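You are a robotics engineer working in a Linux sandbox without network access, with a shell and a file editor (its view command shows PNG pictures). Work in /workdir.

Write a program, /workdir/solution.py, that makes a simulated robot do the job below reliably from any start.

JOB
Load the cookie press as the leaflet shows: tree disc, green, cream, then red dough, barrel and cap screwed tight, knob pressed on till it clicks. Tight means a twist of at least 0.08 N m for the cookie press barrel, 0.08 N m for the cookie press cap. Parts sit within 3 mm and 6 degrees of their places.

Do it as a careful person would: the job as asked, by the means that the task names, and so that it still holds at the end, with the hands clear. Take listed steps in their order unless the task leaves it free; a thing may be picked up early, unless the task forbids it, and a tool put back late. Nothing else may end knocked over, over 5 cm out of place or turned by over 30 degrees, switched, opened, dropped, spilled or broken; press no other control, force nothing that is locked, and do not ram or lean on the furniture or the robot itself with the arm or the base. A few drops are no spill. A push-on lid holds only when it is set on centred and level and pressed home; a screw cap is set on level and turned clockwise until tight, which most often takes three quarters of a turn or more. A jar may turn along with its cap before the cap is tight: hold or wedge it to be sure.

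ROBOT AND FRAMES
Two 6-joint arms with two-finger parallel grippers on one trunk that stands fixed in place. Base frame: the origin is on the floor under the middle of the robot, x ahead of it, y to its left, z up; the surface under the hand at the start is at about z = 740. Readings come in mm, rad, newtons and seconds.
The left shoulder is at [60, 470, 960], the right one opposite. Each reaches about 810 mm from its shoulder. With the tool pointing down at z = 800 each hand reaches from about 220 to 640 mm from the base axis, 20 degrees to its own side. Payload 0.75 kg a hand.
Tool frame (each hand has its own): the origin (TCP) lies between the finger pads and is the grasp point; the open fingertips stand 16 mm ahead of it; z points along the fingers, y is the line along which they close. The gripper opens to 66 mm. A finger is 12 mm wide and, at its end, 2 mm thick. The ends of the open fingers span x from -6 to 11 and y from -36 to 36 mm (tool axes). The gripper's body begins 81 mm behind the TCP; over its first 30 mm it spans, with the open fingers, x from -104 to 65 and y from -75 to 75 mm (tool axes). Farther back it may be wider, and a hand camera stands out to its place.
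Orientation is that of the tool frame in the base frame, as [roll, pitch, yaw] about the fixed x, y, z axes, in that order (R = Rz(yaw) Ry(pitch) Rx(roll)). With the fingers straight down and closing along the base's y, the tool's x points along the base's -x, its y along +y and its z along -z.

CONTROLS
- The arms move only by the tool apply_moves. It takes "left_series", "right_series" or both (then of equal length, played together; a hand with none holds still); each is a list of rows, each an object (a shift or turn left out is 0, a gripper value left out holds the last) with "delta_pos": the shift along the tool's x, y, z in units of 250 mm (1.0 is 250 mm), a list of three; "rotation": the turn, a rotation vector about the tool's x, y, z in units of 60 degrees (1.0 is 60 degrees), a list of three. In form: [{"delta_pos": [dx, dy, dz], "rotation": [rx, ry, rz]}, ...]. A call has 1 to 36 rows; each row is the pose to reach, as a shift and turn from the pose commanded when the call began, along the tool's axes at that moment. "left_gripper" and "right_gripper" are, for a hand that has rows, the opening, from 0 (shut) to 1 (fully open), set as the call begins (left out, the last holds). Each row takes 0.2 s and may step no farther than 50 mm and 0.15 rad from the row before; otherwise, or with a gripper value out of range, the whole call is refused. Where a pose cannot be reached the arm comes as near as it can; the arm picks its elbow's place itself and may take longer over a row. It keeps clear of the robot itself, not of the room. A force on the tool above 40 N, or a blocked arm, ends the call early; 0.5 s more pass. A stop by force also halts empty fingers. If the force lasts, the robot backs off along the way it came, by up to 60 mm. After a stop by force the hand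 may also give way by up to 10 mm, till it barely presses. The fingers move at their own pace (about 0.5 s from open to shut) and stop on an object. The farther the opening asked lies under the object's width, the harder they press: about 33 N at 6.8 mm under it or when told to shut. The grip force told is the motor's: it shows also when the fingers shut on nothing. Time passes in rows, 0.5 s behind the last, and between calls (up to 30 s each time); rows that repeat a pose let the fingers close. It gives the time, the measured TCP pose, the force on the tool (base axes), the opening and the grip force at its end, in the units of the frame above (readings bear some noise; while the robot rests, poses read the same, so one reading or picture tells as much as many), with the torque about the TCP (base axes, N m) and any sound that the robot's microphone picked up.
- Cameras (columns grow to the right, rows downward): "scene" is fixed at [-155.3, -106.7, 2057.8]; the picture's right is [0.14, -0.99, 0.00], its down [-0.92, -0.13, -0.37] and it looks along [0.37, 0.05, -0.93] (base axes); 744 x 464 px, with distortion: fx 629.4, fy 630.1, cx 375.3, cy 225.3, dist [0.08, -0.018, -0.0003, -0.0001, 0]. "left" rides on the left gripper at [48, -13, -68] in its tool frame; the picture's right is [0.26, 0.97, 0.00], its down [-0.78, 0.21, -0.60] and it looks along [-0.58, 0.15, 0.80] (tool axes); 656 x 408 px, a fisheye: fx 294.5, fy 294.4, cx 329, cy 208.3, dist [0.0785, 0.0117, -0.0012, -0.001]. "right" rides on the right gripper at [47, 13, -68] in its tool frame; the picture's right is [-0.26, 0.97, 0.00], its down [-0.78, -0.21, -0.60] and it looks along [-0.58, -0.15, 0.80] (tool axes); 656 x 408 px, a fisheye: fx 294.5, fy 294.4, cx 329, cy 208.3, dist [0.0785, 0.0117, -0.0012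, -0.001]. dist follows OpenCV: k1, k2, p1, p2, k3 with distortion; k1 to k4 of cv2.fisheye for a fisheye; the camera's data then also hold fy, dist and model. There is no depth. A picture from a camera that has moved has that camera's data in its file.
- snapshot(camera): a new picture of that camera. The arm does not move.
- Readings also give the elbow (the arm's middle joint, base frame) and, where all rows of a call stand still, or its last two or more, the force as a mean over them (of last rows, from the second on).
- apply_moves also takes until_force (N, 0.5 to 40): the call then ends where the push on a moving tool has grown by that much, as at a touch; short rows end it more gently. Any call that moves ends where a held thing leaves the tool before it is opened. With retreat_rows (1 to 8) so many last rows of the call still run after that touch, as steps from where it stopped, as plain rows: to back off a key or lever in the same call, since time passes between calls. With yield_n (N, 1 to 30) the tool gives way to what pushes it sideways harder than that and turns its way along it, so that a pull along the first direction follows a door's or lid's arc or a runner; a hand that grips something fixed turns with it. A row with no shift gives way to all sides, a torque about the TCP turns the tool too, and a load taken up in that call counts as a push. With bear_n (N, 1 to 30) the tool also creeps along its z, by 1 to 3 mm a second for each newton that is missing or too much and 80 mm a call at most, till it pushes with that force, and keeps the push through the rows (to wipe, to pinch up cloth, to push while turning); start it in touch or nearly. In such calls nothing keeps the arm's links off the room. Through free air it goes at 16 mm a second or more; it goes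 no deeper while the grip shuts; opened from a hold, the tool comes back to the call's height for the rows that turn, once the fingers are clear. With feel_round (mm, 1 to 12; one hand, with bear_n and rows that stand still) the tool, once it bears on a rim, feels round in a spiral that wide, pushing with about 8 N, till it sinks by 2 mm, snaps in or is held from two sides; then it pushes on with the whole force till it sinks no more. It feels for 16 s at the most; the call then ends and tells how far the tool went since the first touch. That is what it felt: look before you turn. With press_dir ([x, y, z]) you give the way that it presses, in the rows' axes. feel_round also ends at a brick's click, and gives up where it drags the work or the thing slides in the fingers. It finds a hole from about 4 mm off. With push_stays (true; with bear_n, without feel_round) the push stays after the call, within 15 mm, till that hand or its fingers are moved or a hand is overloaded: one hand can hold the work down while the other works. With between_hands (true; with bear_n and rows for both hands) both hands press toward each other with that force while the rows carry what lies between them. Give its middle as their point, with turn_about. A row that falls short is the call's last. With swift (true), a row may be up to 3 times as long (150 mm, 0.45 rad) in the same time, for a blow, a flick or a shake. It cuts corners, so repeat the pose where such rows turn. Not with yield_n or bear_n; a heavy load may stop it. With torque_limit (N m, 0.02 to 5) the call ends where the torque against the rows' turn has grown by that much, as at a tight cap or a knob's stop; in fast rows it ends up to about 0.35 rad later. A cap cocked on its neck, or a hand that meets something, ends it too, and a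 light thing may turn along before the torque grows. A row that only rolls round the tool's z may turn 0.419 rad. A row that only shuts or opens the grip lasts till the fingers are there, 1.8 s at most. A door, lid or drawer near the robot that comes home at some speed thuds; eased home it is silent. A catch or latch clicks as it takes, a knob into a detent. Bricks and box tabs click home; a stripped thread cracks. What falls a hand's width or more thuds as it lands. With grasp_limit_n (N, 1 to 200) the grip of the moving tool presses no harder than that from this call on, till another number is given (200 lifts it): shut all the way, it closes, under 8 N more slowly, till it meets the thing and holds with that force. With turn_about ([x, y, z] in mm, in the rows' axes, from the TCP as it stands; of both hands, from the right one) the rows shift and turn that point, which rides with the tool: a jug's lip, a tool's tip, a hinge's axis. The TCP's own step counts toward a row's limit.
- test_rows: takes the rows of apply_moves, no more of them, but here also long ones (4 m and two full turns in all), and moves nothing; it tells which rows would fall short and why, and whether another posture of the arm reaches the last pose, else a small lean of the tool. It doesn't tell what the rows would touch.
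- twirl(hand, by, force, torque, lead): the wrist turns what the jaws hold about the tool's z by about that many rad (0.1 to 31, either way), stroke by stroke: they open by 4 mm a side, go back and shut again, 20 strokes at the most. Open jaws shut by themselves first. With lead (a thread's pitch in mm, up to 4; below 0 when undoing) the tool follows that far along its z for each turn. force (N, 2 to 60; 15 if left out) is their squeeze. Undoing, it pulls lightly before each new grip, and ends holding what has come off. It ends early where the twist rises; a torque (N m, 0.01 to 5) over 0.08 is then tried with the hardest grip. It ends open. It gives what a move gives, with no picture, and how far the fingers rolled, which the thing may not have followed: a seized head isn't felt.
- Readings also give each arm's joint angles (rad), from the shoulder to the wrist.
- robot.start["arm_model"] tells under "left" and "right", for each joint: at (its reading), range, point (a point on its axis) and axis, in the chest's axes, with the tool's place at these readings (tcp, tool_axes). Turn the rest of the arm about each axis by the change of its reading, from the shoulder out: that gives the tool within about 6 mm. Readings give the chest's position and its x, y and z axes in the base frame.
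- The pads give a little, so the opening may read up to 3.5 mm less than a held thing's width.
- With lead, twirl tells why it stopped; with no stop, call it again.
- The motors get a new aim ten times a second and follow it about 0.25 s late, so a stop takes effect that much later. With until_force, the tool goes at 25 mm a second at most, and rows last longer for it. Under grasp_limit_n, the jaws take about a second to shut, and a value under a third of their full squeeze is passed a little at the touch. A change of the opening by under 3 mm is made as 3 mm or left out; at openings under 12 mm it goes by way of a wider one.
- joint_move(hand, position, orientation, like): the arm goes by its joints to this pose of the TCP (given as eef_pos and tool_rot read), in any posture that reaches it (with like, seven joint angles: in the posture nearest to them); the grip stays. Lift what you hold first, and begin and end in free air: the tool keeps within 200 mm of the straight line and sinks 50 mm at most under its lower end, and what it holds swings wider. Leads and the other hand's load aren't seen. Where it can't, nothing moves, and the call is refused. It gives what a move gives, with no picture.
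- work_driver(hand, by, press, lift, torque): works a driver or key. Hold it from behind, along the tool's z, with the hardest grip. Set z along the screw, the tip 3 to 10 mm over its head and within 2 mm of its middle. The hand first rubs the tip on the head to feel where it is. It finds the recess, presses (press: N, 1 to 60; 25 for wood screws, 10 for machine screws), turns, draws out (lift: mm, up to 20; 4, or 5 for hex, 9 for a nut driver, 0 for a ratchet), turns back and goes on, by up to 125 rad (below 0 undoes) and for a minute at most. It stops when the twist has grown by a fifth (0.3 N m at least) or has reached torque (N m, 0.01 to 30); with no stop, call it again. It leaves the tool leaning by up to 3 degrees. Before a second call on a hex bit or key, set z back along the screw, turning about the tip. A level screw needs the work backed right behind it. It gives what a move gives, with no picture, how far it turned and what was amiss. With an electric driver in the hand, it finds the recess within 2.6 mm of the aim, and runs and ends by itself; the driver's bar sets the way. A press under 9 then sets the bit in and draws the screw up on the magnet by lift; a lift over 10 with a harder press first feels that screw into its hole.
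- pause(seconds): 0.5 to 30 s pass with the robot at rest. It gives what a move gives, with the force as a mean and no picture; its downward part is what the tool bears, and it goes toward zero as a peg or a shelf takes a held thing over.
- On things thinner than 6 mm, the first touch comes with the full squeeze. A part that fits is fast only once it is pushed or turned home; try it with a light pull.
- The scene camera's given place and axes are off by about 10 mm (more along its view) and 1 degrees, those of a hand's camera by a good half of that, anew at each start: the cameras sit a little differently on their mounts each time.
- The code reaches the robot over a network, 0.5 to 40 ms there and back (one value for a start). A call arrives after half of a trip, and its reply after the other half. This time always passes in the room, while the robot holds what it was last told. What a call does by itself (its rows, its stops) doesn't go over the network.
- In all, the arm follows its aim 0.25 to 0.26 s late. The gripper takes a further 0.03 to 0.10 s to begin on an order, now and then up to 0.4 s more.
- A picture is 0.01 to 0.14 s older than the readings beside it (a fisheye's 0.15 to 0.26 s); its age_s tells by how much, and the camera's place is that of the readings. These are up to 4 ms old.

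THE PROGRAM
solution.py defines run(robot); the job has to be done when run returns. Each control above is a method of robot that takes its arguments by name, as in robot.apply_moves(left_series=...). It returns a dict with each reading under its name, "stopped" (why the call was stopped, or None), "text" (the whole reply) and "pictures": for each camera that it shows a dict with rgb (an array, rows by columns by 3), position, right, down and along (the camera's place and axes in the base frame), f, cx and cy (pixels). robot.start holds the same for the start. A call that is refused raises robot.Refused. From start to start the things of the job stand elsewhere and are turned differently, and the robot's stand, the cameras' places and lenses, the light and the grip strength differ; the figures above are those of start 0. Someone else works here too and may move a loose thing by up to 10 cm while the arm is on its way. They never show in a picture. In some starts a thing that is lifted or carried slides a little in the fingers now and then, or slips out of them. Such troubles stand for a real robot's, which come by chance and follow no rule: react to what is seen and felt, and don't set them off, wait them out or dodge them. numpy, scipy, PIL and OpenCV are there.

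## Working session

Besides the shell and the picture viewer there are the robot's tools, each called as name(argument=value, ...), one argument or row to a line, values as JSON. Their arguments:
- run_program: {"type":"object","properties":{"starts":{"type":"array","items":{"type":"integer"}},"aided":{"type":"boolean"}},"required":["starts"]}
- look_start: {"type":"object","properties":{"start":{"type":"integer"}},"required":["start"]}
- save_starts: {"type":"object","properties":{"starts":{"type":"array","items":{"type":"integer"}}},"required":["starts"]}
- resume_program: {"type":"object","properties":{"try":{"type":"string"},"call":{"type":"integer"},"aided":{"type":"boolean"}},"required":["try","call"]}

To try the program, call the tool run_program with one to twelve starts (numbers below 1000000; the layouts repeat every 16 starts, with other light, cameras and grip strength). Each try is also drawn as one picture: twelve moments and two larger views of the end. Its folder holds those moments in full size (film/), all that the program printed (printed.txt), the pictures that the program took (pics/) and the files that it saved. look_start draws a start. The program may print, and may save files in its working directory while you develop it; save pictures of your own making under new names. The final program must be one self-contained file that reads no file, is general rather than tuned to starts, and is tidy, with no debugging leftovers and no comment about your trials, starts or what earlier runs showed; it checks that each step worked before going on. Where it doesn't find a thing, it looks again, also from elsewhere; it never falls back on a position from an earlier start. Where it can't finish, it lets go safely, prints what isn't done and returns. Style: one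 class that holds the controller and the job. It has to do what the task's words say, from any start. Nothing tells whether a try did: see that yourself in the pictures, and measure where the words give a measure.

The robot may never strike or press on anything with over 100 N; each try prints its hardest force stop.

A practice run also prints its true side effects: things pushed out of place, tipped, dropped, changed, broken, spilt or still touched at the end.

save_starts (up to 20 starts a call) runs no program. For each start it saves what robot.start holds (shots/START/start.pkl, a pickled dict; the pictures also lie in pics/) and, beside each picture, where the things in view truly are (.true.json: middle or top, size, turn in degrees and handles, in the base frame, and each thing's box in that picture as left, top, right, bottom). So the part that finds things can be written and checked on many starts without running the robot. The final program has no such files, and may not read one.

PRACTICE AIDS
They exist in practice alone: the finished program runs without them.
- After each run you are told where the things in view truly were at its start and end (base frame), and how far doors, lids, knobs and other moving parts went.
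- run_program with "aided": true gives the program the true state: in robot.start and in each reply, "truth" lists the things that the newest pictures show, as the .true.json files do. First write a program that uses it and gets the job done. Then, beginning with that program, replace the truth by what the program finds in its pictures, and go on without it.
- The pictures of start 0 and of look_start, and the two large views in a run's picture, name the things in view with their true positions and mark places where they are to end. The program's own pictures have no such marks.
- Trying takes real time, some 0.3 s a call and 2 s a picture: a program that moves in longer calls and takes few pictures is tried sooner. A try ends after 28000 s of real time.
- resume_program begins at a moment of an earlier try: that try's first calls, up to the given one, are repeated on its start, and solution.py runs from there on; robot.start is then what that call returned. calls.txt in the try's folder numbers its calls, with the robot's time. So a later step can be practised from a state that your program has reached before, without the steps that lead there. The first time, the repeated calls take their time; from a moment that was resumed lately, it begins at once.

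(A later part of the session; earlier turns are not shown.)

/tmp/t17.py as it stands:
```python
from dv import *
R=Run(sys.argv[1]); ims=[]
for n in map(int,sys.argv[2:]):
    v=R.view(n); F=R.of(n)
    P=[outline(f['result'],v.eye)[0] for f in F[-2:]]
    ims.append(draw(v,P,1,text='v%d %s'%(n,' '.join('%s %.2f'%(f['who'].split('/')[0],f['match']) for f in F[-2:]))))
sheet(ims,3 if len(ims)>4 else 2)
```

View /tmp/a.png

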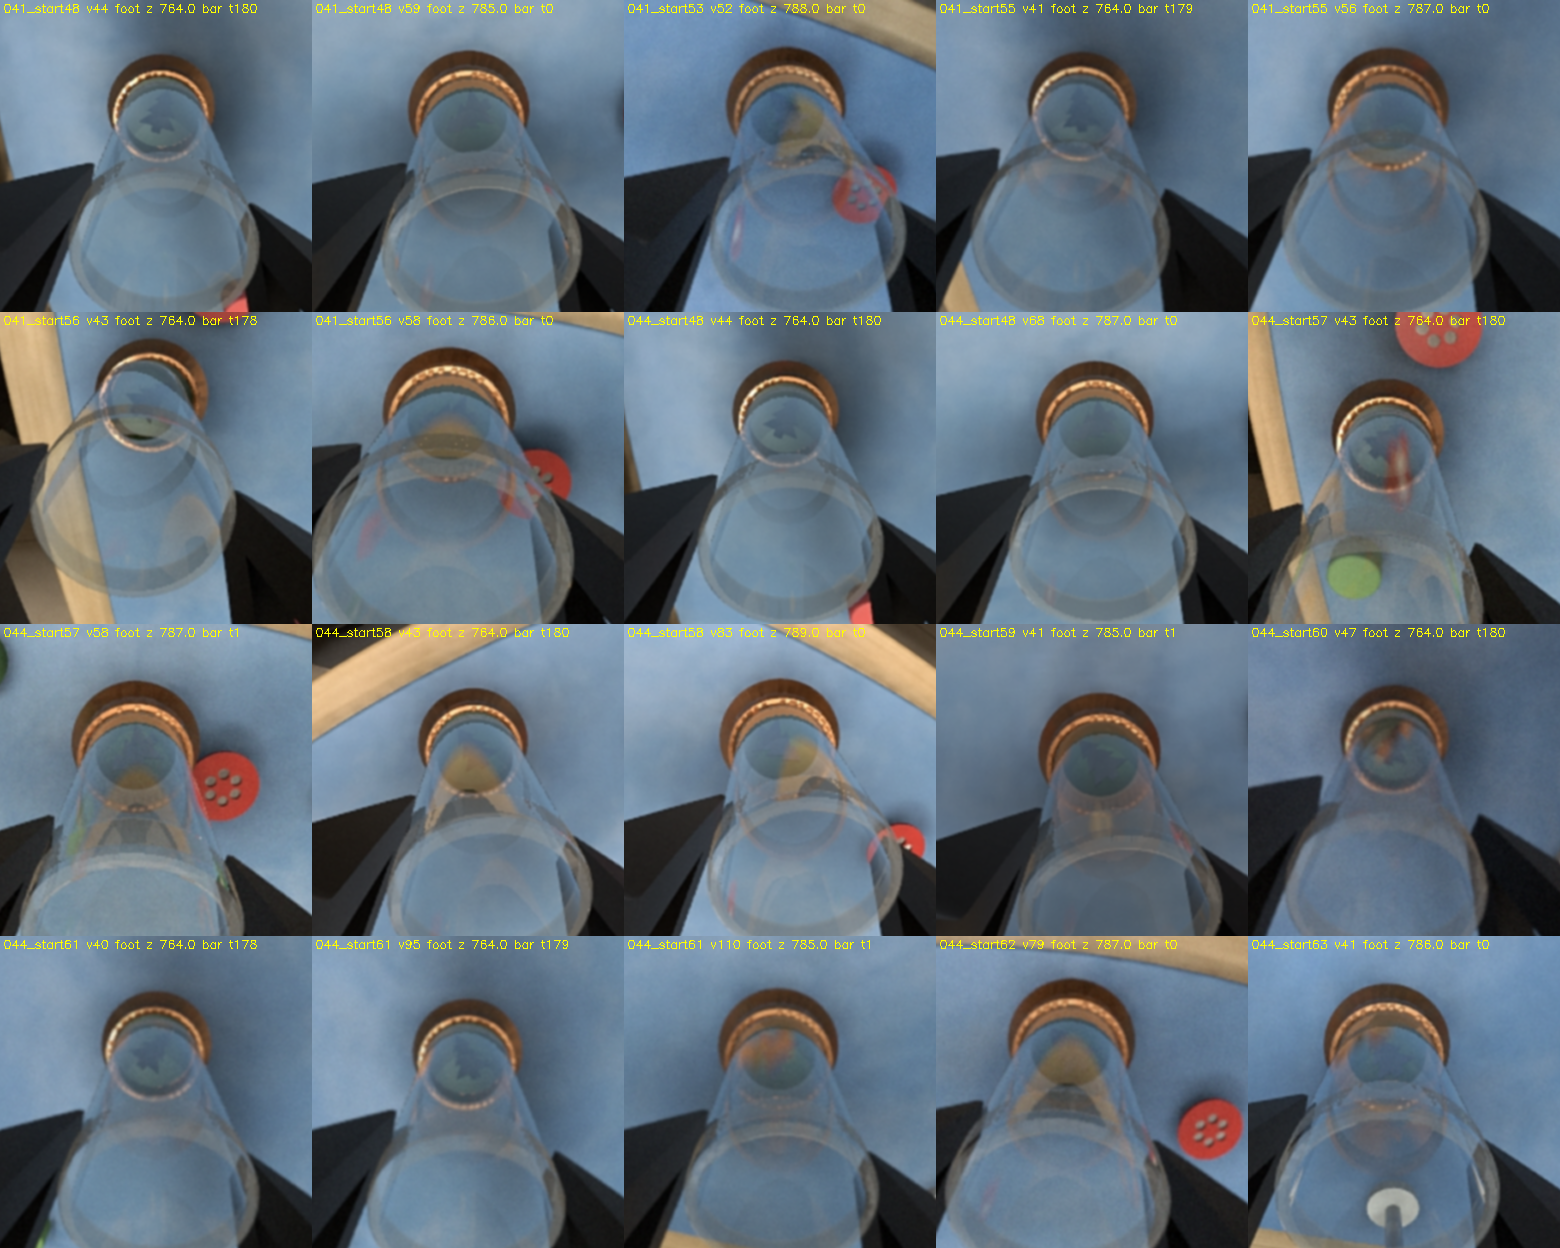

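```bash
cd /workdir && cut -c1-170 runs/044_start61/log.txt | grep -v 'ease\|grip\|twist lag\|= bear' | awk '/> foot_follows/{f=1} f' | grep -v "refit foot .* -> " | head -150
```

```text
 189  370.9    > foot_follows left
 192  373.7         TRUTH foot [362.  20. 764.] -> [360.  29. 764.] tilt 0 (v40)
 192  373.7         TRUTH disc [362.  20. 762.] -> [359.  30. 762.] tilt 0 (v40)
 192  373.7         truth in hand [-4.   1.2 57. ] tilt 178 w 44.0
 192  373.7    = foot_follows  -> False 
 192  373.7    = plan barrel -> hop(left g72 lean180 -> [429.8 352.3 875. ] t180.0) 
 192  373.7    > put left hop(left g72 lean180 -> [429.8 352.3 875. ] t180.0)
 193  376.8      STOPPED stopped in row 5 (left hand): the held thing left the tool; the commanded pose is now the measured one
 193  376.8      HEARD heard: thud
stopped in row 5 (left hand): the held thing left the tool; the commanded pose is now the measured one
 195  378.3    ! put left hop(left g72 lean180 -> [429.8 352.3 875. ] t180.0) Trouble('the barrel has slipped from the hand')
 195  378.3  ! fit_barrel barrel Trouble('the barrel has slipped from the hand')
 195  378.3  > recover the barrel has slipped from the hand barrel
 195  378.3    > free_hands 
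 198  382.5    > inspect left
 200  386.6         TRUTH barrel [362.  28. 850.] -> [299.  55. 789.] tilt 73 (v41)
 202  388.1         TRUTH barrel [299.  55. 789.] -> [294.  60. 788.] tilt 74 (v42)
 204  389.5         TRUTH barrel [294.  60. 788.] -> [252.  29. 773.] tilt 90 (v43)
 204  389.5    = at_seat barrel -> [358.2  29.2 768.1] t0.4 m0.26 rise 3.6
 204  389.5    = seated barrel -> False 
 204  389.5    = in_mouth barrel -> False 
 204  389.5    > look_for barrel
 206  393.1         TRUTH barrel [252.  29. 773.] -> [247.  23. 773.] tilt 90 (v44)
 212  401.8      = locate [barrel] [v44,v45,v46,v47] -> [barrel] 
 212  401.8      > look_round 
 249  496.6        = locate [flower,star,green,red] [v48,v49,v50,v51] -> [] 
 249  496.6  > fit_barrel barrel
 249  496.6    > inspect left
 256  513.0    = plan barrel False -> hop(right g51 lean80 -> [314.5 -39.1 750. ] t0.0) 
 256  513.0    > pick barrel hop(right g51 lean80 -> [314.5 -39.1 750. ] t0.0)
 256  513.0    ! pick barrel hop(right g51 lean80 -> [314.5 -39.1 750. ] t0.0) Trouble('a pose is out of reach')
 256  513.0  ! fit_barrel barrel Trouble('a pose is out of reach')
 256  513.0  > recover a pose is out of reach barrel
 256  513.0    > free_hands 
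 257  515.9    > look_round 
 294  602.5      = locate [flower,star,green,red] [v68,v69,v70,v71] -> [] 
 294  602.5  > fit_barrel barrel
 294  602.5    > inspect left
 301  619.1    = plan barrel False -> hop(left g51 lean80 -> [429.8 352.3 750. ] t0.0) 
 301  619.1    > pick barrel hop(left g51 lean80 -> [429.8 352.3 750. ] t0.0)
 304  628.7      = refit barrel [v88] -> [287.6 -23.4 772.3] t91.7 m0.50 
 306  631.5      = refit barrel [v89] 4.00 -> [287.9 -20.4 774.6] t92.9 m0.48 
 311  638.1    > put left hop(left g51 lean80 -> [429.8 352.3 750. ] t0.0)
 315  652.5         truth in hand [10.3  1.7 14.2] tilt 177 w 44.8
 315  652.5      = gauge left [v90]  [72.4 -0.1 21. ] lean82.9 mid [10.4 -0.2 13.4] m0.33
 320  658.9    = plan barrel False -> hop(left g0 lean0 -> None) 
 320  658.9    > pick barrel hop(left g0 lean0 -> None)
 323  667.6         TRUTH barrel [430. 355. 828.] -> [427. 346. 813.] tilt 180 (v91)
 323  667.6      = refit barrel [v91] -> [428.  344.5 749.5] t0.1 m0.55 
 325  670.2      = refit barrel [v92] 4.00 -> [430.3 343.4 748.5] t0.2 m0.46 
 330  676.8    > present left [360.3  27.7 778.8]
 332  681.9         truth in hand [-3.3  0.1 56.1] tilt 179 w 44.0
 334  684.5         truth in hand [-3.2 -0.1 56.2] tilt 179 w 44.0
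 334  684.5      = gauge left [v93,v94]  [ -0.7  -0.3 116.8] lean-0.3 mid [-0.3 -0.3 54.3] m0.49
 334  684.5    = present  -> [[360.3  27.7 778.8],.] 
 334  684.5    > enter left [360.3  27.7 778.8] . 6
 340  698.0      = sink left 772.82 0.00 -> 0.71 
 340  698.0    > take_hold left barrel
 340  698.0    > screw_down left
 357  731.4    = screw_down  -> True 
 357  731.4    > foot_follows left
 360  734.2         TRUTH foot [360.  29. 764.] -> [372.  35. 764.] tilt 0 (v95)
 360  734.2         TRUTH disc [359.  30. 762.] -> [372.  36. 762.] tilt 0 (v95)
 360  734.2         truth in hand [-7.8  1.1 57.2] tilt 179 w 44.0
 360  734.2    = foot_follows  -> False 
 360  734.2    = plan barrel -> hop(left g72 lean180 -> [429.8 352.3 875. ] t180.0) 
 360  734.2    > put left hop(left g72 lean180 -> [429.8 352.3 875. ] t180.0)
 363  742.7         truth in hand [-5.2 -1.7 55.6] tilt 179 w 44.0
 363  742.7      = gauge left [v96]  [-4.3  0.5 -7.2] lean178.9 mid [-5.5 -0.3 55.2] m0.43
 368  749.3    > inspect left
 370  753.4         TRUTH barrel [431. 354. 831.] -> [429. 352. 813.] tilt 180 (v97)
 374  756.2    = at_seat disc -> [372.8  34.7 763.5] t3.2 m0.52 rise 1.9
 374  756.2    = in_mouth disc -> True 
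 374  756.2    = seated disc -> True 
 374  756.2    = plan barrel False -> hop(left g57 lean110 -> [429.8 289.8 772.7] t90.0) 
 374  756.2    > pick barrel hop(left g57 lean110 -> [429.8 289.8 772.7] t90.0)
 377  765.9      = refit barrel [v100] -> [432.1 355.  876.6] t179.9 m0.54 
 379  768.6      = refit barrel [v101] 4.00 -> [432.1 353.4 877.3] t179.8 m0.47 
 384  775.5    > put left hop(left g57 lean110 -> [429.8 289.8 772.7] t90.0)
 387  783.6         truth in hand [-6.   0.2 15.6] tilt 90 w 44.8
 387  783.6      = gauge left [v102]  [51.2  0.1 -7.2] lean110.3 mid [-7.4 -0.1 14.5] m0.49
 392  790.0    = plan barrel False -> hop(left g45 lean50 -> [282.7 110.5 750. ] t0.0) 
 392  790.0    > pick barrel hop(left g45 lean50 -> [282.7 110.5 750. ] t0.0)
 394  794.9         TRUTH barrel [426. 355. 790.] -> [419. 353. 773.] tilt 90 (v103)
 394  794.9      = refit barrel [v103] -> [425.4 289.4 775.9] t89.1 m0.38 
 396  797.5      = refit barrel [v104] 4.00 -> [425.6 289.4 775.9] t88.9 m0.42 
 401  804.1    > put left hop(left g45 lean50 -> [282.7 110.5 750. ] t0.0)
 405  815.3         truth in hand [15.8  2.3 26.7] tilt 2 w 44.0
 405  815.3      = gauge left [v105]  [64.7 -0.2 66.3] lean50.6 mid [16.4 -0.  26.6] m0.32
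 410  821.7    = plan barrel False -> hop(left g0 lean0 -> None) 
 410  821.7    > pick barrel hop(left g0 lean0 -> None)
 412  828.5         TRUTH barrel [280. 110. 831.] -> [285. 111. 812.] tilt 0 (v106)
 412  828.5      = refit barrel [v106] -> [282.9 108.9 750.3] t0.1 m0.54 
 414  831.1      = refit barrel [v107] 4.00 -> [287.  109.9 750.1] t0.2 m0.48 
 419  837.6    > present left [372.9  33.5 778.6]
 421  841.0         truth in hand [-0.1 -0.3 59.1] tilt 1 w 44.8
 423  843.5         truth in hand [-1.3 -0.5 58.5] tilt 1 w 44.8
 423  843.5      = gauge left [v108,v109]  [  1.1  -0.3 122.8] lean0.2 mid [ 0.9  0.1 60.3] m0.43
 423  843.5    = present  -> [[372.9  33.5 778.6],.] 
 423  843.5    > enter left [372.9  33.5 778.6] . 6
 434  868.8      = sink left 772.63 0.00 -> 2.36 
 434  868.8    > take_hold left barrel
 434  868.8    > screw_down left
 477  957.0    = screw_down  -> True 
 477  957.0    > foot_follows left
 480  959.9         TRUTH foot [372.  35. 764.] -> [382.  42. 785.] tilt 1 (v110)
 480  959.9         TRUTH disc [372.  36. 762.] -> [382.  41. 783.] tilt 1 (v110)
 480  959.9         truth in hand [-2.8 -2.6 60.2] tilt 1 w 44.0
 483  964.1    = foot_follows  -> True 
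 486  967.0  > fit_dough green
 486  967.0    > move_press 
 486  967.0      = plan foot False -> hop(right g15 lean-20 -> [ 405.6 -128.   750. ] t0.0) 
 486  967.0      > pick foot hop(right g15 lean-20 -> [ 405.6 -128.   750. ] t0.0)
 489  978.3           TRUTH foot [382.  42. 785.] -> [384.  39. 764.] tilt 0 (v111)
 489  978.3           TRUTH disc [382.  41. 783.] -> [385.  38. 762.] tilt 0 (v111)
 489  978.3           TRUTH barrel [382.  41. 847.] -> [384.  39. 827.] tilt 0 (v111)
 496  987.7      > put right hop(right g15 lean-20 -> [ 405.6 -128.   750. ] t0.0)
 499  997.5           TRUTH disc [385.  38. 762.] -> [ 404. -126.  778.] tilt 1 (v113)
 499  997.5           TRUTH barrel [384.  39. 827.] -> [ 404. -125.  843.] tilt 1 (v113)
 499  997.5           truth in hand [-31.8  -0.7  98.9] tilt 1 w 45.1
 499  997.5        = gauge right [v113]  [-31.9  -0.4 114.2] lean-16.8 mid [-11.8  -0.3  47.7] m0.36
 504 1004.1    > inspect right
 506 1008.1         TRUTH foot [ 404. -125.  780.] -> [ 401. -121.  764.] tilt 0 (v114)
 506 1008.1         TRUTH disc [ 404. -126.  778.] -> [ 401. -122.  762.] tilt 0 (v114)
 506 1008.1         TRUTH barrel [ 404. -125.  843.] -> [ 401. -121.  827.] tilt 0 (v114)
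 510 1011.1    = plan green True -> hop(right g0 lean0 -> None) 
 510 1011.1    > pick green hop(right g0 lean0 -> None)
 512 1016.7      = refit green [v117] -> [ 267.5 -127.1  750.4] t0.0 m0.64 
 514 1019.3      = refit green [v118] 4.00 -> [ 267.5 -127.7  750.3] t0.0 m0.66 
 519 1027.2    > present right [ 399.9 -124.   890. ]
 521 1033.4         truth in hand [ 1.3 -1.5 21. ] tilt 0 w 31.4
 523 1035.7         truth in hand [ 1.7 -0.9 20.9] tilt 0 w 31.4
 523 1035.7      = gauge right [v119,v120]  [ 0.9  0.4 36.3] lean0.7 mid [ 0.7  0.4 22.3] m0.36
 523 1035.7    = present  -> [[ 398.3 -125.3  890. ],.] 
 523 1035.7    > enter right [ 398.3 -125.3  890. ] . 6
 535 1063.4      = sink right 883.96 0.00 -> 2.43 
 539 1067.5    > inspect right
 541 1069.4         TRUTH green [ 417. -115.  932.] -> [ 402. -120.  893.] tilt 27 (v121)
 541 1069.4      ! refit foot [v121] 14.00 Lost('the foot is not where it was')
 541 1069.4    ! inspect right Lost('the foot is not where it was')
 541 1069.4  ! fit_dough green Lost('the foot is not where it was')
 541 1069.4  > recover the foot is not where it was green
 541 1069.4    > free_hands 
 542 1071.7    > look_for foot
 550 1082.3      = locate [foot] [v122,v123,v124,v125] -> [] 
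 550 1082.3  > fit_dough green
 550 1082.3    > inspect right
 552 1085.4      ! refit foot [v126] 14.00 Lost('the foot is not where it was')
 552 1085.4    ! inspect right Lost('the foot is not where it was')
 552 1085.4  ! fit_dough green Lost('the foot is not where it was')
```

```bash
cd /workdir && ./py /tmp/t17.py runs/044_start61 114 116 119 120 121 126; awk '$1>=504 && $1<=541' runs/044_start61/log.txt | cut -c1-150
```

```text
 504 1004.1    > inspect right
 506 1008.1         TRUTH foot [ 404. -125.  780.] -> [ 401. -121.  764.] tilt 0 (v114)
 506 1008.1         TRUTH disc [ 404. -126.  778.] -> [ 401. -122.  762.] tilt 0 (v114)
 506 1008.1         TRUTH barrel [ 404. -125.  843.] -> [ 401. -121.  827.] tilt 0 (v114)
 506 1008.1      = refit foot [v114] 14.00 -> [ 400.6 -123.8  750.4] t0.2 m0.52 
 508 1009.6      = refit foot [v114,v115] 1.00 -> [ 400.9 -123.8  750.9] t0.3 m0.56 
 510 1011.1      = refit foot [v114,v115,v116] 1.00 -> [ 400.9 -123.8  751. ] t0.4 m0.56 
 510 1011.1    = plan green True -> hop(right g0 lean0 -> None) 
 510 1011.1    > pick green hop(right g0 lean0 -> None)
 512 1016.7      = refit green [v117] -> [ 267.5 -127.1  750.4] t0.0 m0.64 
 513 1019.3         ease [ 0.7  0.1 -0.8]
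 514 1019.3      = refit green [v118] 4.00 -> [ 267.5 -127.7  750.3] t0.0 m0.66 
 515 1021.7         ease [ 0.1 -0.8  0.1]
 517 1025.2      = grip right 0 5  w 32.6 z 783.0
 519 1027.2    > present right [ 399.9 -124.   890. ]
 521 1033.4         truth in hand [ 1.3 -1.5 21. ] tilt 0 w 31.4
 522 1035.7         ease [-0.7 -0.   0.1]
 523 1035.7         truth in hand [ 1.7 -0.9 20.9] tilt 0 w 31.4
 523 1035.7      = gauge right [v119,v120]  [ 0.9  0.4 36.3] lean0.7 mid [ 0.7  0.4 22.3] m0.36
 523 1035.7      = refit foot [v120] -> [ 399.3 -125.1  751. ] t0.2 m0.42 
 523 1035.7    = present  -> [[ 398.3 -125.3  890. ],.] 
 523 1035.7    > enter right [ 398.3 -125.3  890. ] . 6
 524 1038.5         ease [-0.5 -1.4 -2.4]
 525 1040.9         ease [0.8 0.  1.2]
 526 1043.2         ease [0.4 0.4 1. ]
 527 1045.5         ease [-0.4 -0.1  1.8]
 528 1047.9         ease [ 0.5 -0.5  0.4]
 529 1050.2         ease [-0.6 -1.6 -2.1]
 530 1052.5         ease [ 0.6  1.2 -0.5]
 531 1054.8         ease [-0.2  0.7 -0.6]
 532 1057.2         ease [-0.3  0.6 -0.2]
 533 1059.5         ease [ 0.8 -0.8 -0.6]
 534 1061.8         ease [-0.4 -0.2 -0.2]
 535 1063.4      = sink right 883.96 0.00 -> 2.43 
 538 1066.5    = grip right 62  w 61.4 z 912.8
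 539 1067.5    > inspect right
 541 1069.4         TRUTH green [ 417. -115.  932.] -> [ 402. -120.  893.] tilt 27 (v121)
 541 1069.4      ! refit foot [v121] 14.00 Lost('the foot is not where it was')
 541 1069.4    ! inspect right Lost('the foot is not where it was')
 541 1069.4  ! fit_dough green Lost('the foot is not where it was')
 541 1069.4  > recover the foot is not where it was green
 541 1069.4    > free_hands 
```

View /tmp/a.png

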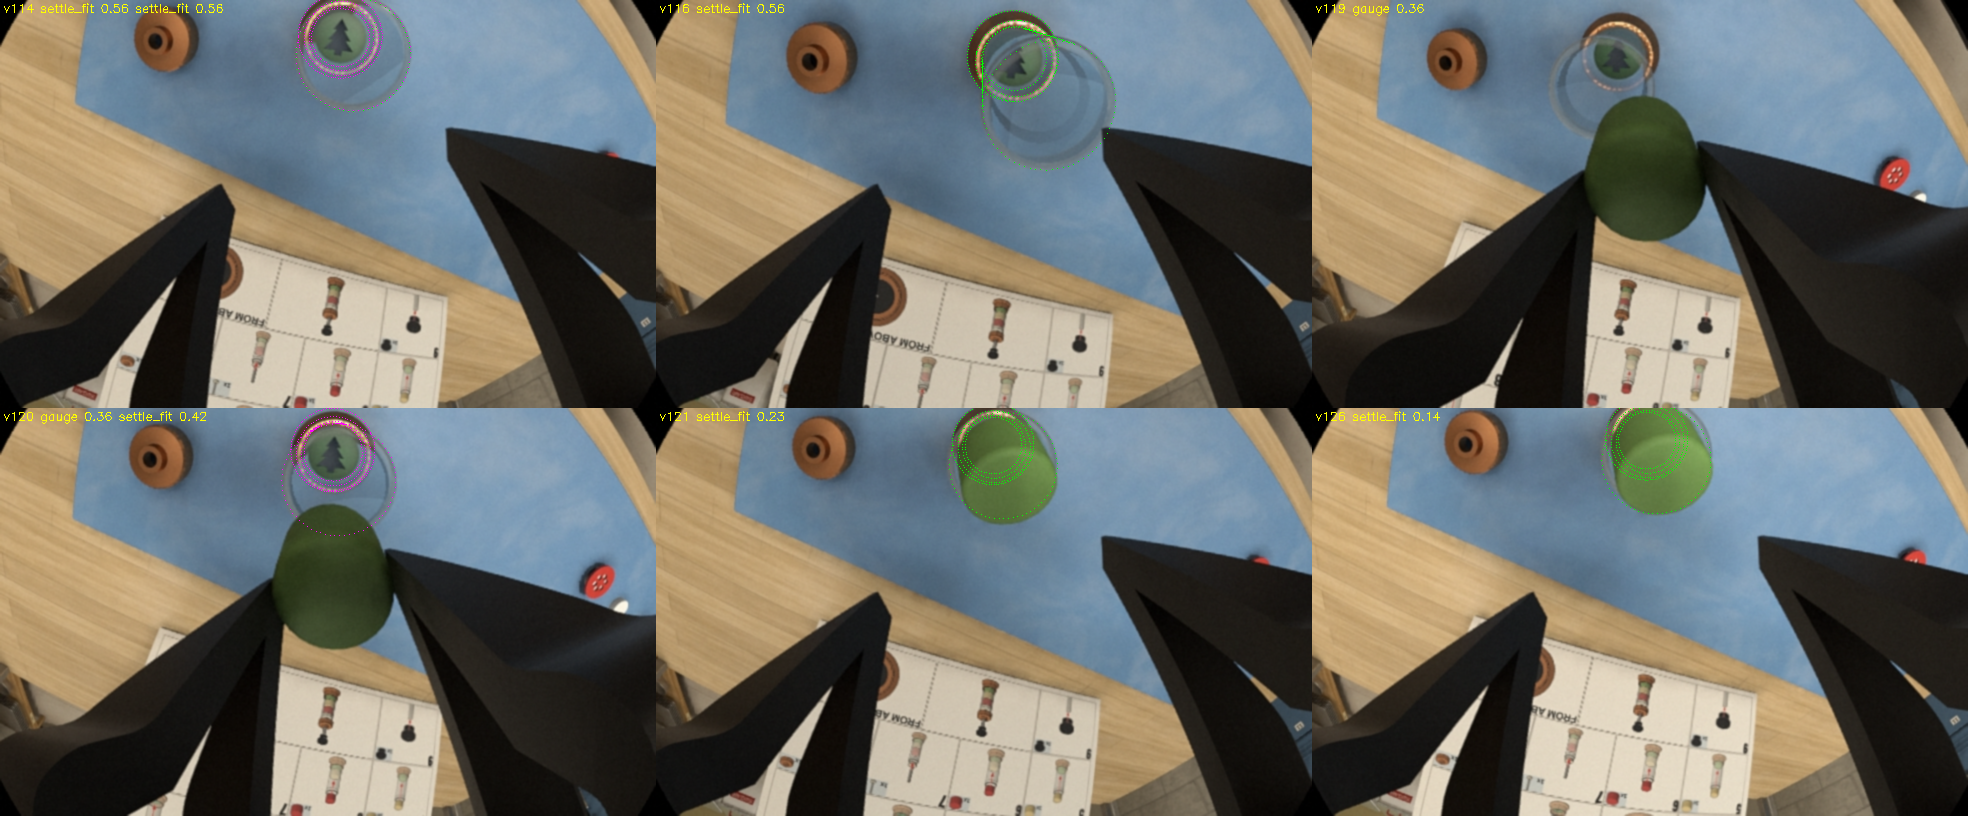

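```bash
cd /workdir && cut -c1-170 runs/044_start62/log.txt | grep -v 'ease\|grip\|twist lag\|= bear' | awk '/> fit_dough red/{f=1} f' | head -90; echo ......; cut -c1-170 runs/044_start62/log.txt | awk '$1<320' | grep '!\|STOP\|TRUTH\|= plan\|locate'
```

```text
 402  758.5  > fit_dough red
 402  758.5    > move_press 
 402  758.5    = plan red True -> hop(right g16 lean-20 -> [ 333.7 -335.4  750. ] t0.0) 
 402  758.5    > pick red hop(right g16 lean-20 -> [ 333.7 -335.4  750. ] t0.0)
 404  763.3      = refit red [v100] -> [ 281.6 -169.   748.3] t26.6 m0.78 
 406  765.9      = refit red [v101] 4.00 -> [ 282.  -169.   747.7] t28.0 m0.70 
 411  774.1    > put right hop(right g16 lean-20 -> [ 333.7 -335.4  750. ] t0.0)
 414  779.2         truth in hand [ 1.7  1.8 13.7] tilt 1 w 31.3
 414  779.2      = gauge right [v102]  [-2.8 -0.4 31.9] lean-14.4 mid [ 0.7 -0.5 18.3] m0.25
 419  785.7    = plan red True -> hop(right g0 lean0 -> None) 
 419  785.7    > pick red hop(right g0 lean0 -> None)
 421  787.7         TRUTH red [ 334. -334.  779.] -> [ 333. -334.  764.] tilt 0 (v103)
 421  787.7      = refit red [v103] -> [ 332.6 -335.1  750. ] t0.0 m0.82 
 423  790.3      = refit red [v104] 4.00 -> [ 331.5 -335.5  750.1] t0.0 m0.79 
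 428  798.8    > present right [325.1 -67.8 885.2]
 430  803.7         truth in hand [ 0.  -0.5 18.6] tilt 0 w 30.2
 432  806.1         truth in hand [-0.1 -0.1 18.8] tilt 0 w 30.2
 432  806.1      = gauge right [v105,v106]  [ 0.2  0.3 35.3] lean1.2 mid [-0.1  0.3 21.3] m0.36
 432  806.1      = refit foot [v106] -> [325.7 -67.4 746.2] t0.6 m0.52 
 432  806.1    = present  -> [[325.1 -67.8 885.2],.] 
 432  806.1    > enter right [325.1 -67.8 885.2] . 6
 437  817.2      = sink right 879.21 0.00 -> -0.94 
 441  825.7    > inspect right
 443  832.2         TRUTH foot [325. -67. 764.] -> [347. -51. 817.] tilt 1 (v107)
 443  832.2         TRUTH disc [325. -67. 762.] -> [347. -50. 815.] tilt 1 (v107)
 443  832.2         TRUTH green [326. -68. 778.] -> [347. -50. 830.] tilt 1 (v107)
 443  832.2         TRUTH cream [324. -66. 806.] -> [347. -50. 858.] tilt 1 (v107)
 443  832.2         TRUTH red [341. -58. 929.] -> [347. -54. 886.] tilt 1 (v107)
 443  832.2         TRUTH barrel [325. -67. 827.] -> [347. -52. 879.] tilt 1 (v107)
 443  832.2      = refit foot [v107] 14.00 -> [338.2 -54.3 746.3] t0.5 m0.32 
 445  833.7         TRUTH foot [347. -51. 817.] -> [320. -30. 789.] tilt 1 (v108)
 445  833.7         TRUTH disc [347. -50. 815.] -> [319. -30. 787.] tilt 1 (v108)
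 445  833.7         TRUTH green [347. -50. 830.] -> [320. -29. 803.] tilt 1 (v108)
 445  833.7         TRUTH cream [347. -50. 858.] -> [319. -30. 831.] tilt 1 (v108)
 445  833.7         TRUTH red [347. -54. 886.] -> [320. -33. 859.] tilt 1 (v108)
 445  833.7         TRUTH barrel [347. -52. 879.] -> [320. -32. 852.] tilt 1 (v108)
 445  833.7      ! refit foot [v107,v108] 1.00 Lost('the foot is not where it was')
 445  833.7    ! inspect right Lost('the foot is not where it was')
 445  833.7  ! fit_dough red Lost('the foot is not where it was')
 445  833.7  > recover the foot is not where it was red
 445  833.7    > free_hands 
 446  836.0    > look_for foot
 447  838.4      HEARD heard: thud
 448  838.4         TRUTH foot [320. -30. 789.] -> [219. -76. 747.] tilt 14 (v109)
 448  838.4         TRUTH disc [319. -30. 787.] -> [219. -76. 745.] tilt 14 (v109)
 448  838.4         TRUTH green [320. -29. 803.] -> [215. -76. 760.] tilt 14 (v109)
 448  838.4         TRUTH cream [319. -30. 831.] -> [208. -75. 787.] tilt 14 (v109)
 448  838.4         TRUTH red [320. -33. 859.] -> [201. -76. 814.] tilt 14 (v109)
 448  838.4         TRUTH barrel [320. -32. 852.] -> [204. -76. 808.] tilt 14 (v109)
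 454  847.5      = locate [foot] [v109,v110,v111,v112] -> [] 
 454  847.5  > fit_dough red
 454  847.5    > inspect right
 457  885.8    ! inspect right Trouble('a move fell short')
 457  885.8  ! fit_dough red Trouble('a move fell short')
 457  885.8  > recover a move fell short red
 457  885.8    > free_hands 
 458  887.9    > look_round 
 500  994.2      = locate [flower,star,foot,cap] [v113,v114,v115,v116] -> [foot] 
 542 1135.1      = locate [foot] [v113,v114,v115,v116] -> [foot] 
 542 1135.1  > fit_dough red
 542 1135.1    > inspect right
 544 1169.8      = refit foot [v149] 14.00 -> [218.3 -90.3 750.2] t0.1 m0.32 
 546 1171.5      ! refit foot [v149,v150] 1.00 Lost('the foot is not where it was')
 546 1171.5    ! inspect right Lost('the foot is not where it was')
 546 1171.5  ! fit_dough red Lost('the foot is not where it was')
 546 1171.5  > recover the foot is not where it was red
 546 1171.5    > free_hands 
 547 1173.8    > look_for foot
 555 1184.5      = locate [foot] [v151,v152,v153,v154] -> [] 
 555 1184.5  > fit_dough red
 555 1184.5    > inspect right
 558 1221.5    ! inspect right Trouble('a move fell short')
 558 1221.5  ! fit_dough red Trouble('a move fell short')
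 558 1221.5  > recover a move fell short red
 558 1221.5    > free_hands 
 559 1223.7    > look_round 
 601 1330.5      = locate [flower,star,foot,cap] [v155,v156,v157,v158] -> [] 
 601 1330.5  > fit_dough red
 601 1330.5    > inspect right
 602 1366.2      STOPPED stopped in row 26 (right hand): the arm was blocked (arm near the robot's body); the commanded pose is now the measured one
 604 1367.7    ! inspect right Trouble("stopped in row 26 (right hand): the arm was blocked (arm near the robot's body); the commanded pose is now the 
 604 1367.7  ! fit_dough red Trouble("stopped in row 26 (right hand): the arm was blocked (arm near the robot's body); the commanded pose is now the 
 604 1367.7  > recover stopped in row 26 (right hand): the arm was blocked (arm near the robot's body); the commanded pose is now the measured one red
 604 1367.7    > free_hands 
 605 1369.9    > look_round 
 647 1477.3      = locate [flower,star,foot,cap] [v173,v174,v175,v176] -> [] 
 647 1477.3  > fit_dough red
 647 1477.3    > inspect right
 648 1484.1      STOPPED stopped in row 26 (right hand): the arm was blocked (arm near the robot's body); the commanded pose is now the measured one
 650 1485.6    ! inspect right Trouble("stopped in row 26 (right hand): the arm was blocked (arm near the robot's body); the commanded pose is now the 
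......
  60  125.5    = locate {'disc': ('disc', (-0.61, -0.27, 4.87)), 'flower': ('disc', (0.67, 0.04, 4.3)), 'star': ('disc', (0.0, -0.7, 5.1)), 'green': ('dough', (-0.32, -0.
  60  125.5    = plan foot False -> hop(left g19 lean20 -> [333.   54.6 750. ] t0.0) 
  79  165.5         TRUTH foot [328.  55. 785.] -> [332.  50. 764.] tilt 0 (v27)
  83  168.4    = plan disc False -> hop(left g0 lean0 -> None) 
 107  207.2         TRUTH disc [335.  32. 816.] -> [333.  49. 762.] tilt 0 (v34)
 111  210.1    = plan barrel True -> hop(left g47 lean60 -> [512.7 234.9 750. ] t0.0) 
 129  243.7    = plan barrel True -> hop(left g0 lean0 -> None) 
 131  248.5         TRUTH barrel [514. 235. 833.] -> [514. 234. 812.] tilt 0 (v40)
 158  301.8    ! enter left [333.7  50.1 779.2] . 6 Trouble("the arm doesn't come to rest over the press")
 158  301.8  ! fit_barrel barrel Trouble("the arm doesn't come to rest over the press")
 159  304.0      = plan barrel -> hop(left g0 lean0 -> [482.6 324.8 750. ] t0.0) 
 169  319.3         TRUTH barrel [481. 324. 835.] -> [481. 324. 812.] tilt 0 (v45)
 208  419.9      = locate [flower,star,green,red] [v45,v46,v47,v48] -> [] 
 215  435.2    = plan barrel True -> hop(left g0 lean0 -> None) 
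 224  449.6      STOPPED stopped in row 3 (left hand): the held thing left the tool; the commanded pose is now the measured one
 225  450.3      STOPPED stopped (left hand): the held thing left the tool; the commanded pose is now the measured one
 226  451.0    ! pick barrel hop(left g0 lean0 -> None) Trouble('the barrel has slipped from the hand')
 226  451.0  ! fit_barrel barrel Trouble('the barrel has slipped from the hand')
 237  467.7      = locate [barrel] [v68,v69,v70,v71] -> [] 
 243  475.4    = plan barrel True -> hop(left g0 lean0 -> None) 
 308  605.9         TRUTH foot [332.  50. 764.] -> [334.  56. 787.] tilt 0 (v79)
 308  605.9         TRUTH disc [333.  49. 762.] -> [333.  55. 785.] tilt 0 (v79)
 314  612.9      = plan foot False -> hop(left g19 lean20 -> [333.3 -65.4 750. ] t0.0) 
 316  616.4           TRUTH foot [334.  56. 787.] -> [334.  54. 764.] tilt 0 (v80)
 316  616.4           TRUTH disc [333.  55. 785.] -> [334.  53. 762.] tilt 0 (v80)
 316  616.4           TRUTH barrel [334.  55. 850.] -> [334.  54. 827.] tilt 0 (v80)
```

```bash
cd /workdir && cut -c1-190 runs/044_start58/log.txt | grep '!\|STOP\|= plan\|locate\|make_room\|tamp\|seated.*False' ; cat tools/sum.py; python3 tools/sum.py 'runs/044_*' | cut -c1-330
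```

```text
  57  111.5    = locate {'disc': ('disc', (-0.61, -0.27, 4.87)), 'flower': ('disc', (0.67, 0.04, 4.3)), 'star': ('disc', (0.0, -0.7, 5.1)), 'green': ('dough', (-0.32, -0.31, 4.89)), 'red': (
  57  111.5    = plan foot False -> hop(left g14 lean-30 -> [383.8 162.4 750. ] t0.0) 
  81  166.0    = plan disc False -> hop(left g0 lean0 -> None) 
 109  206.7    = plan barrel True -> hop(left g21 lean-70 -> [500.2 433.9 750. ] t0.0) 
 126  235.8    = plan barrel True -> hop(left g0 lean0 -> None) 
 177  332.0    = plan barrel -> hop(left g72 lean180 -> [533.4 194.4 875. ] t180.0) 
 191  356.4    = plan barrel False -> hop(left g11 lean-120 -> [502.2 221.5 772.7] t90.0) 
 208  388.4    = plan barrel False -> hop(left g25 lean-50 -> [533.  224.4 750. ] t0.0) 
 225  418.8    = plan barrel False -> hop(left g0 lean0 -> None) 
 254  477.4    ! enter left [388.5 169.6 776.3] . 6 Trouble("the arm doesn't come to rest over the press")
 254  477.4  ! fit_barrel barrel Trouble("the arm doesn't come to rest over the press")
 255  479.6      = plan barrel -> hop(left g0 lean0 -> [500.2 433.9 750. ] t0.0) 
 300  578.6      = locate [flower,star,green,red] [v59,v60,v61,v62] -> [] 
 307  594.2    = plan barrel False -> hop(left g0 lean0 -> None) 
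 380  731.1      ! plan green True Blocked('there is no way to take the green')
 380  731.1    ! move_press  Blocked('there is no way to take the green')
 380  731.1  ! fit_dough green Blocked('there is no way to take the green')
 418  821.0      = locate [flower,star,green,red] [v84,v85,v86,v87] -> [] 
 418  821.0    > make_room green
 418  821.0      = plan cap False -> hop(right g15 lean-30 -> [385.   72.4 750. ] t0.0) 
 437  860.8      ! plan green True Blocked('there is no way to take the green')
 437  860.8    ! move_press  Blocked('there is no way to take the green')
 437  860.8  ! fit_dough green Blocked('there is no way to take the green')
 476  956.0      = locate [flower,star,green,red] [v104,v105,v106,v107] -> [] 
 476  956.0    > make_room green
 476  956.0      = plan red True -> hop(left g22 lean40 -> [503. 224. 750.] t0.0) 
 494  995.5      = plan foot False -> hop(left g22 lean50 -> [ 417.8 -137.2  750. ] t0.0) 
 518 1035.0    = plan green True -> hop(right g0 lean0 -> None) 
 549 1082.0    = plan cream True -> hop(right g0 lean0 -> None) 
 578 1132.0    = plan red True -> hop(left g16 lean-20 -> [386.2 -17.6 750. ] t0.0) 
 596 1164.1    = plan red True -> hop(right g0 lean0 -> None) 
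 631 1232.0    = plan plunger False -> hop(left g22 lean40 -> [386.6 -47.6 750. ] t0.0) 
 649 1263.0    = plan plunger False -> hop(right g0 lean0 -> None) 
 680 1315.5    = plan cap False -> hop(right g21 lean30 -> [ 538.6 -195.6  750. ] t0.0) 
 697 1343.5    = plan cap False -> hop(right g0 lean0 -> None) 
 781 1509.6    = plan knob False -> hop(left g20 lean20 -> [386.2 -17.6 750. ] t0.0) 
 799 1542.1    = plan knob False -> hop(right g0 lean0 -> None) 
 805 1560.4      ! refit knob [v178] 4.00 Lost('the knob is not where it was')
 805 1560.4    ! pick knob hop(right g0 lean0 -> None) Lost('the knob is not where it was')
 805 1560.4  ! fit_knob knob Lost('the knob is not where it was')
 814 1577.8      = locate [knob] [v179,v180,v181,v182] -> [] 
 820 1584.3    = plan knob False -> hop(right g0 lean0 -> None) 
import re,sys,glob
for f in sorted(glob.glob(sys.argv[1]+'/log.txt')):
    L=open(f).read().splitlines(); print('==',f.split('/')[-2],L[-1][:14])
    prev=None; sinks=[]; lags=[]; n=0; aims=[]
    for l in L:
        t=l[12:].strip()
        if t.startswith(('! fit_','! recover','STOPPED','> tamp','> look_round','= locate')) or 'Traceback' in t or t=='= foot_follows  -> False':
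            k=t[:60]
            if k!=prev: print('  ',l[:12],t[:125])
            prev=k
        if t.startswith('> enter'): sinks.append([])
        if t.startswith('= sink') and sinks: sinks[-1].append(t.split('->')[1].strip()[:3])
        if t.startswith('> screw_down'): lags.append([])
        if t.startswith('twist') and lags: lags[-1].append(int(t.split()[2]))
    print('   sinks',' '.join('/'.join(s) for s in sinks),'| lags',[(len(x),max(x[:-4] or [0]),x[-4:]) for x in lags],'| picks',sum('> pick' in l for l in L),'snap at',[L[i+1].split()[5] for i,l in enumerate(L) if 'heard: snap' in l and 'bear' in L[i+1]])
== 044_start48  657 1147.1  D
     60  125.1  = locate {'disc': ('disc', (-0.61, -0.27, 4.87)), 'flower': ('disc', (0.67, 0.04, 4.3)), 'star': ('disc', (0.0, -0.7, 5.1)), 
    163  298.3  = foot_follows  -> False
    221  401.0  STOPPED stopped in row 3 (left hand): the held thing left the tool; the commanded pose is now the measured one
    223  402.4  ! fit_barrel barrel Trouble('the barrel has slipped from the hand')
    234  418.3  = locate [barrel] [v57,v58,v59,v60] -> []
    390  678.7  > tamp right 139.00
   sinks 0.2 0.5 6.2/4.1/0.8 0.0 0.8 0.1 5.8/1.4 4.4/3.6/4.3/1.3 2.4/-1. | lags [(7, 19, [19, 24, 18, 23]), (17, 8, [7, 26, 25, 28]), (17, 6, [0, 29, 29, 35])] | picks 16 snap at ['12']
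== 044_start57  888 1749.7  D
     57  111.2  = locate {'disc': ('disc', (-0.61, -0.27, 4.87)), 'flower': ('disc', (0.67, 0.04, 4.3)), 'star': ('disc', (0.0, -0.7, 5.1)), 
    168  320.4  = foot_follows  -> False
    402  757.7  > tamp right 139.00
    658 1187.1  ! fit_knob knob Trouble('a pose is out of reach')
    658 1187.1  > look_round
    696 1279.1  = locate [flower,star,foot] [v114,v115,v116,v117] -> []
    696 1279.1  ! fit_knob knob Trouble('a pose is out of reach')
    696 1279.1  > look_round
    734 1371.2  = locate [flower,star,foot] [v131,v132,v133,v134] -> []
    734 1371.2  ! fit_knob knob Trouble('a pose is out of reach')
    734 1371.2  > look_round
    772 1463.6  = locate [flower,star,foot] [v148,v149,v150,v151] -> []
    772 1463.6  ! fit_knob knob Trouble('a pose is out of reach')
    772 1463.6  > look_round
    810 1556.2  = locate [flower,star,foot] [v165,v166,v167,v168] -> []
    810 1556.2  ! fit_knob knob Trouble('a pose is out of reach')
    810 1556.2  > look_round
    848 1648.4  = locate [flower,star,foot] [v182,v183,v184,v185] -> []
    848 1648.4  ! fit_knob knob Trouble('a pose is out of reach')
    848 1648.4  > look_round
    886 1741.8  = locate [flower,star,foot] [v199,v200,v201,v202] -> []
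    886 1741.8  ! fit_knob knob Trouble('a pose is out of reach')
   sinks 1.9 4.0/-2. 4.3/3.6/2.0 4.7/1.3 0.7 0.5 3.5/1.0 2.5 7.8/1.7/0.5 | lags [(7, 19, [19, 19, 22, 19]), (17, 8, [5, 17, 19, 23]), (17, 7, [4, 31, 34, 28])] | picks 15 snap at ['16']
== 044_start58  871 1664.9  D
     57  111.5  = locate {'disc': ('disc', (-0.61, -0.27, 4.87)), 'flower': ('disc', (0.67, 0.04, 4.3)), 'star': ('disc', (0.0, -0.7, 5.1)), 
    177  332.0  = foot_follows  -> False
    254  477.4  ! fit_barrel barrel Trouble("the arm doesn't come to rest over the press")
    263  491.9  > look_round
    300  578.6  = locate [flower,star,green,red] [v59,v60,v61,v62] -> []
    380  731.1  ! fit_dough green Blocked('there is no way to take the green')
    381  733.5  > look_round
    418  821.0  = locate [flower,star,green,red] [v84,v85,v86,v87] -> []
    437  860.8  ! fit_dough green Blocked('there is no way to take the green')
    438  863.0  > look_round
    476  956.0  = locate [flower,star,green,red] [v104,v105,v106,v107] -> []
    805 1560.4  ! fit_knob knob Lost('the knob is not where it was')
    814 1577.8  = locate [knob] [v179,v180,v181,v182] -> []
   sinks 1.2  -0. 2.4 1.1 2.9 1.4 1.7 2.9 -1./0.5 | lags [(12, 21, [13, 17, 19, 16]), (17, 8, [6, 19, 34, 29]), (17, 9, [-2, 19, 19, 29])] | picks 22 snap at ['16']
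== 044_start59  544  975.4  D
     60  125.3  = locate {'disc': ('disc', (-0.61, -0.27, 4.87)), 'flower': ('disc', (0.67, 0.04, 4.3)), 'star': ('disc', (0.0, -0.7, 5.1)), 
    457  825.1  ! fit_knob knob Lost('the knob is not where it was')
    466  839.2  = locate [knob] [v88,v89,v90,v91] -> []
   sinks 1.3 2.2 1.1 1.6 1.3 2.4 0.0 0.8/0.0 | lags [(17, 10, [6, 24, 27, 26]), (17, 8, [2, 26, 25, 23])] | picks 13 snap at ['16']
== 044_start60  481 1032.5  D
     60  124.2  = locate {'disc': ('disc', (-0.61, -0.27, 4.87)), 'flower': ('disc', (0.67, 0.04, 4.3)), 'star': ('disc', (0.0, -0.7, 5.1)), 
     93  182.7  > tamp left 14
    233  407.3  ! fit_dough green Lost('the foot is not where it was')
    242  421.0  = locate [foot] [v52,v53,v54,v55] -> [foot]
    242  421.0  > look_round
    284  556.9  = locate [flower,star,green,red] [v56,v57,v58,v59] -> [foot]
    326  697.2  = locate [foot] [v56,v57,v58,v59] -> []
    361  793.1  ! fit_dough green Trouble("the arm doesn't come to rest over the press")
    365  801.5  ! recover the arm doesn't come to rest over the press green Trouble('the green is not in the hand')
    367  803.0  STOPPED stopped in row 1 (right hand): the force on the tool passed its limit at 43 N (the readings are from after the stop);
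    369  804.4  ! recover the green is not in the hand green Trouble('stopped in row 1 (right hand): the force on the tool passed its limit a
    370  806.5  > look_round
    412  912.2  = locate [flower,star,green,red] [v100,v101,v102,v103] -> []
    426  937.2  ! fit_dough green Trouble('the green is not in the hand')
    437  956.0  = locate [green] [v123,v124,v125,v126] -> []
    451  978.7  ! fit_dough green Trouble('the green is not in the hand')
    462  997.4  = locate [green] [v132,v133,v134,v135] -> []
    476 1019.8  ! fit_dough green Trouble('the green is not in the hand')
   sinks 6.0/2.8  | lags [(7, 14, [25, 24, 18, 21])] | picks 8 snap at []
== 044_start61  610 1175.2  D
     57  111.2  = locate {'disc': ('disc', (-0.61, -0.27, 4.87)), 'flower': ('disc', (0.67, 0.04, 4.3)), 'star': ('disc', (0.0, -0.7, 5.1)), 
    192  373.7  = foot_follows  -> False
    193  376.8  STOPPED stopped in row 5 (left hand): the held thing left the tool; the commanded pose is now the measured one
    195  378.3  ! fit_barrel barrel Trouble('the barrel has slipped from the hand')
    212  401.8  = locate [barrel] [v44,v45,v46,v47] -> [barrel]
    212  401.8  > look_round
    249  496.6  = locate [flower,star,green,red] [v48,v49,v50,v51] -> []
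    256  513.0  ! fit_barrel barrel Trouble('a pose is out of reach')
    257  515.9  > look_round
    294  602.5  = locate [flower,star,green,red] [v68,v69,v70,v71] -> []
    360  734.2  = foot_follows  -> False
    541 1069.4  ! fit_dough green Lost('the foot is not where it was')
    550 1082.3  = locate [foot] [v122,v123,v124,v125] -> []
    552 1085.4  ! fit_dough green Lost('the foot is not where it was')
    561 1098.3  = locate [foot] [v127,v128,v129,v130] -> []
    563 1101.5  ! fit_dough green Lost('the foot is not where it was')
    572 1115.1  = locate [foot] [v132,v133,v134,v135] -> []
    574 1118.2  ! fit_dough green Lost('the foot is not where it was')
    583 1131.1  = locate [foot] [v137,v138,v139,v140] -> []
    585 1134.2  ! fit_dough green Lost('the foot is not where it was')
    594 1147.3  = locate [foot] [v142,v143,v144,v145] -> []
    596 1150.5  ! fit_dough green Lost('the foot is not where it was')
    605 1163.6  = locate [foot] [v147,v148,v149,v150] -> []
    607 1166.7  ! fit_dough green Lost('the foot is not where it was')
   sinks 7.2/7.4/5.9/7.3/7.1/7.3/0.8 0.7 2.3 2.4 | lags [(7, 16, [18, 27, 24, 23]), (7, 20, [22, 19, 27, 21]), (17, 9, [9, 27, 24, 26])] | picks 11 snap at []
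== 044_start62  699 1610.8  D
     60  125.5  = locate {'disc': ('disc', (-0.61, -0.27, 4.87)), 'flower': ('disc', (0.67, 0.04, 4.3)), 'star': ('disc', (0.0, -0.7, 5.1)), 
    158  301.8  ! fit_barrel barrel Trouble("the arm doesn't come to rest over the press")
    167  316.7  > look_round
    208  419.9  = locate [flower,star,green,red] [v45,v46,v47,v48] -> []
    224  449.6  STOPPED stopped in row 3 (left hand): the held thing left the tool; the commanded pose is now the measured one
    225  450.3  STOPPED stopped (left hand): the held thing left the tool; the commanded pose is now the measured one
    226  451.0  ! fit_barrel barrel Trouble('the barrel has slipped from the hand')
    237  467.7  = locate [barrel] [v68,v69,v70,v71] -> []
    445  833.7  ! fit_dough red Lost('the foot is not where it was')
    454  847.5  = locate [foot] [v109,v110,v111,v112] -> []
    457  885.8  ! fit_dough red Trouble('a move fell short')
    458  887.9  > look_round
    500  994.2  = locate [flower,star,foot,cap] [v113,v114,v115,v116] -> [foot]
    542 1135.1  = locate [foot] [v113,v114,v115,v116] -> [foot]
    546 1171.5  ! fit_dough red Lost('the foot is not where it was')
    555 1184.5  = locate [foot] [v151,v152,v153,v154] -> []
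    558 1221.5  ! fit_dough red Trouble('a move fell short')
    559 1223.7  > look_round
    601 1330.5  = locate [flower,star,foot,cap] [v155,v156,v157,v158] -> []
    602 1366.2  STOPPED stopped in row 26 (right hand): the arm was blocked (arm near the robot's body); the commanded pose is now the measur
    604 1367.7  ! fit_dough red Trouble("stopped in row 26 (right hand): the arm was blocked (arm near the robot's body); the commanded pose 
    605 1369.9  > look_round
    647 1477.3  = locate [flower,star,foot,cap] [v173,v174,v175,v176] -> []
    648 1484.1  STOPPED stopped in row 26 (right hand): the arm was blocked (arm near the robot's body); the commanded pose is now the measur
    650 1485.6  ! fit_dough red Trouble("stopped in row 26 (right hand): the arm was blocked (arm near the robot's body); the commanded pose 
    651 1487.7  > look_round
    693 1595.1  = locate [flower,star,foot,cap] [v191,v192,v193,v194] -> []
    694 1601.7  STOPPED stopped in row 25 (right hand): the arm was blocked (arm near the robot's body); the commanded pose is now the measur
    696 1603.2  ! fit_dough red Trouble("stopped in row 25 (right hand): the arm was blocked (arm near the robot's body); the commanded pose 
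   sinks  2.3 -0. 2.9 -0. | lags [(17, 11, [10, 27, 27, 25])] | picks 11 snap at []
== 044_start63  702 1220.2  D
     60  124.6  = locate {'disc': ('disc', (-0.61, -0.27, 4.87)), 'flower': ('disc', (0.67, 0.04, 4.3)), 'star': ('disc', (0.0, -0.7, 5.1)), 
    192  365.0  STOPPED stopped in row 5 (right hand): the held thing left the tool; the commanded pose is now the measured one
    194  366.5  ! fit_dough green Trouble('the foot has slipped from the hand')
    206  390.9  = locate [foot] [v44,v45,v46,v47] -> []
    283  566.7  > tamp right 139.00
    631 1120.7  ! fit_knob knob Trouble('the knob is not at its seat')
    633 1122.5  ! recover the knob is not at its seat knob Lost('the foot is not where it was')
    641 1134.0  = locate [foot] [v122,v123,v124,v125] -> []
    645 1138.7  ! fit_knob knob Lost('the foot is not where it was')
    654 1152.2  = locate [foot] [v128,v129,v130,v131] -> []
    660 1158.3  ! fit_knob knob Lost('the foot is not where it was')
    669 1171.7  = locate [foot] [v135,v136,v137,v138] -> []
    673 1176.4  ! fit_knob knob Lost('the foot is not where it was')
    682 1189.5  = locate [foot] [v141,v142,v143,v144] -> []
    686 1194.1  ! fit_knob knob Lost('the foot is not where it was')
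    695 1207.6  = locate [foot] [v147,v148,v149,v150] -> []
    699 1212.3  ! fit_knob knob Lost('the foot is not where it was')
   sinks 4.2/-0. 1.1 1.4 2.1 -0. 0.4 0.9 -0./1.0 | lags [(17, 10, [6, 19, 28, 25]), (17, 12, [5, 31, 34, 36])] | picks 17 snap at ['16']
```

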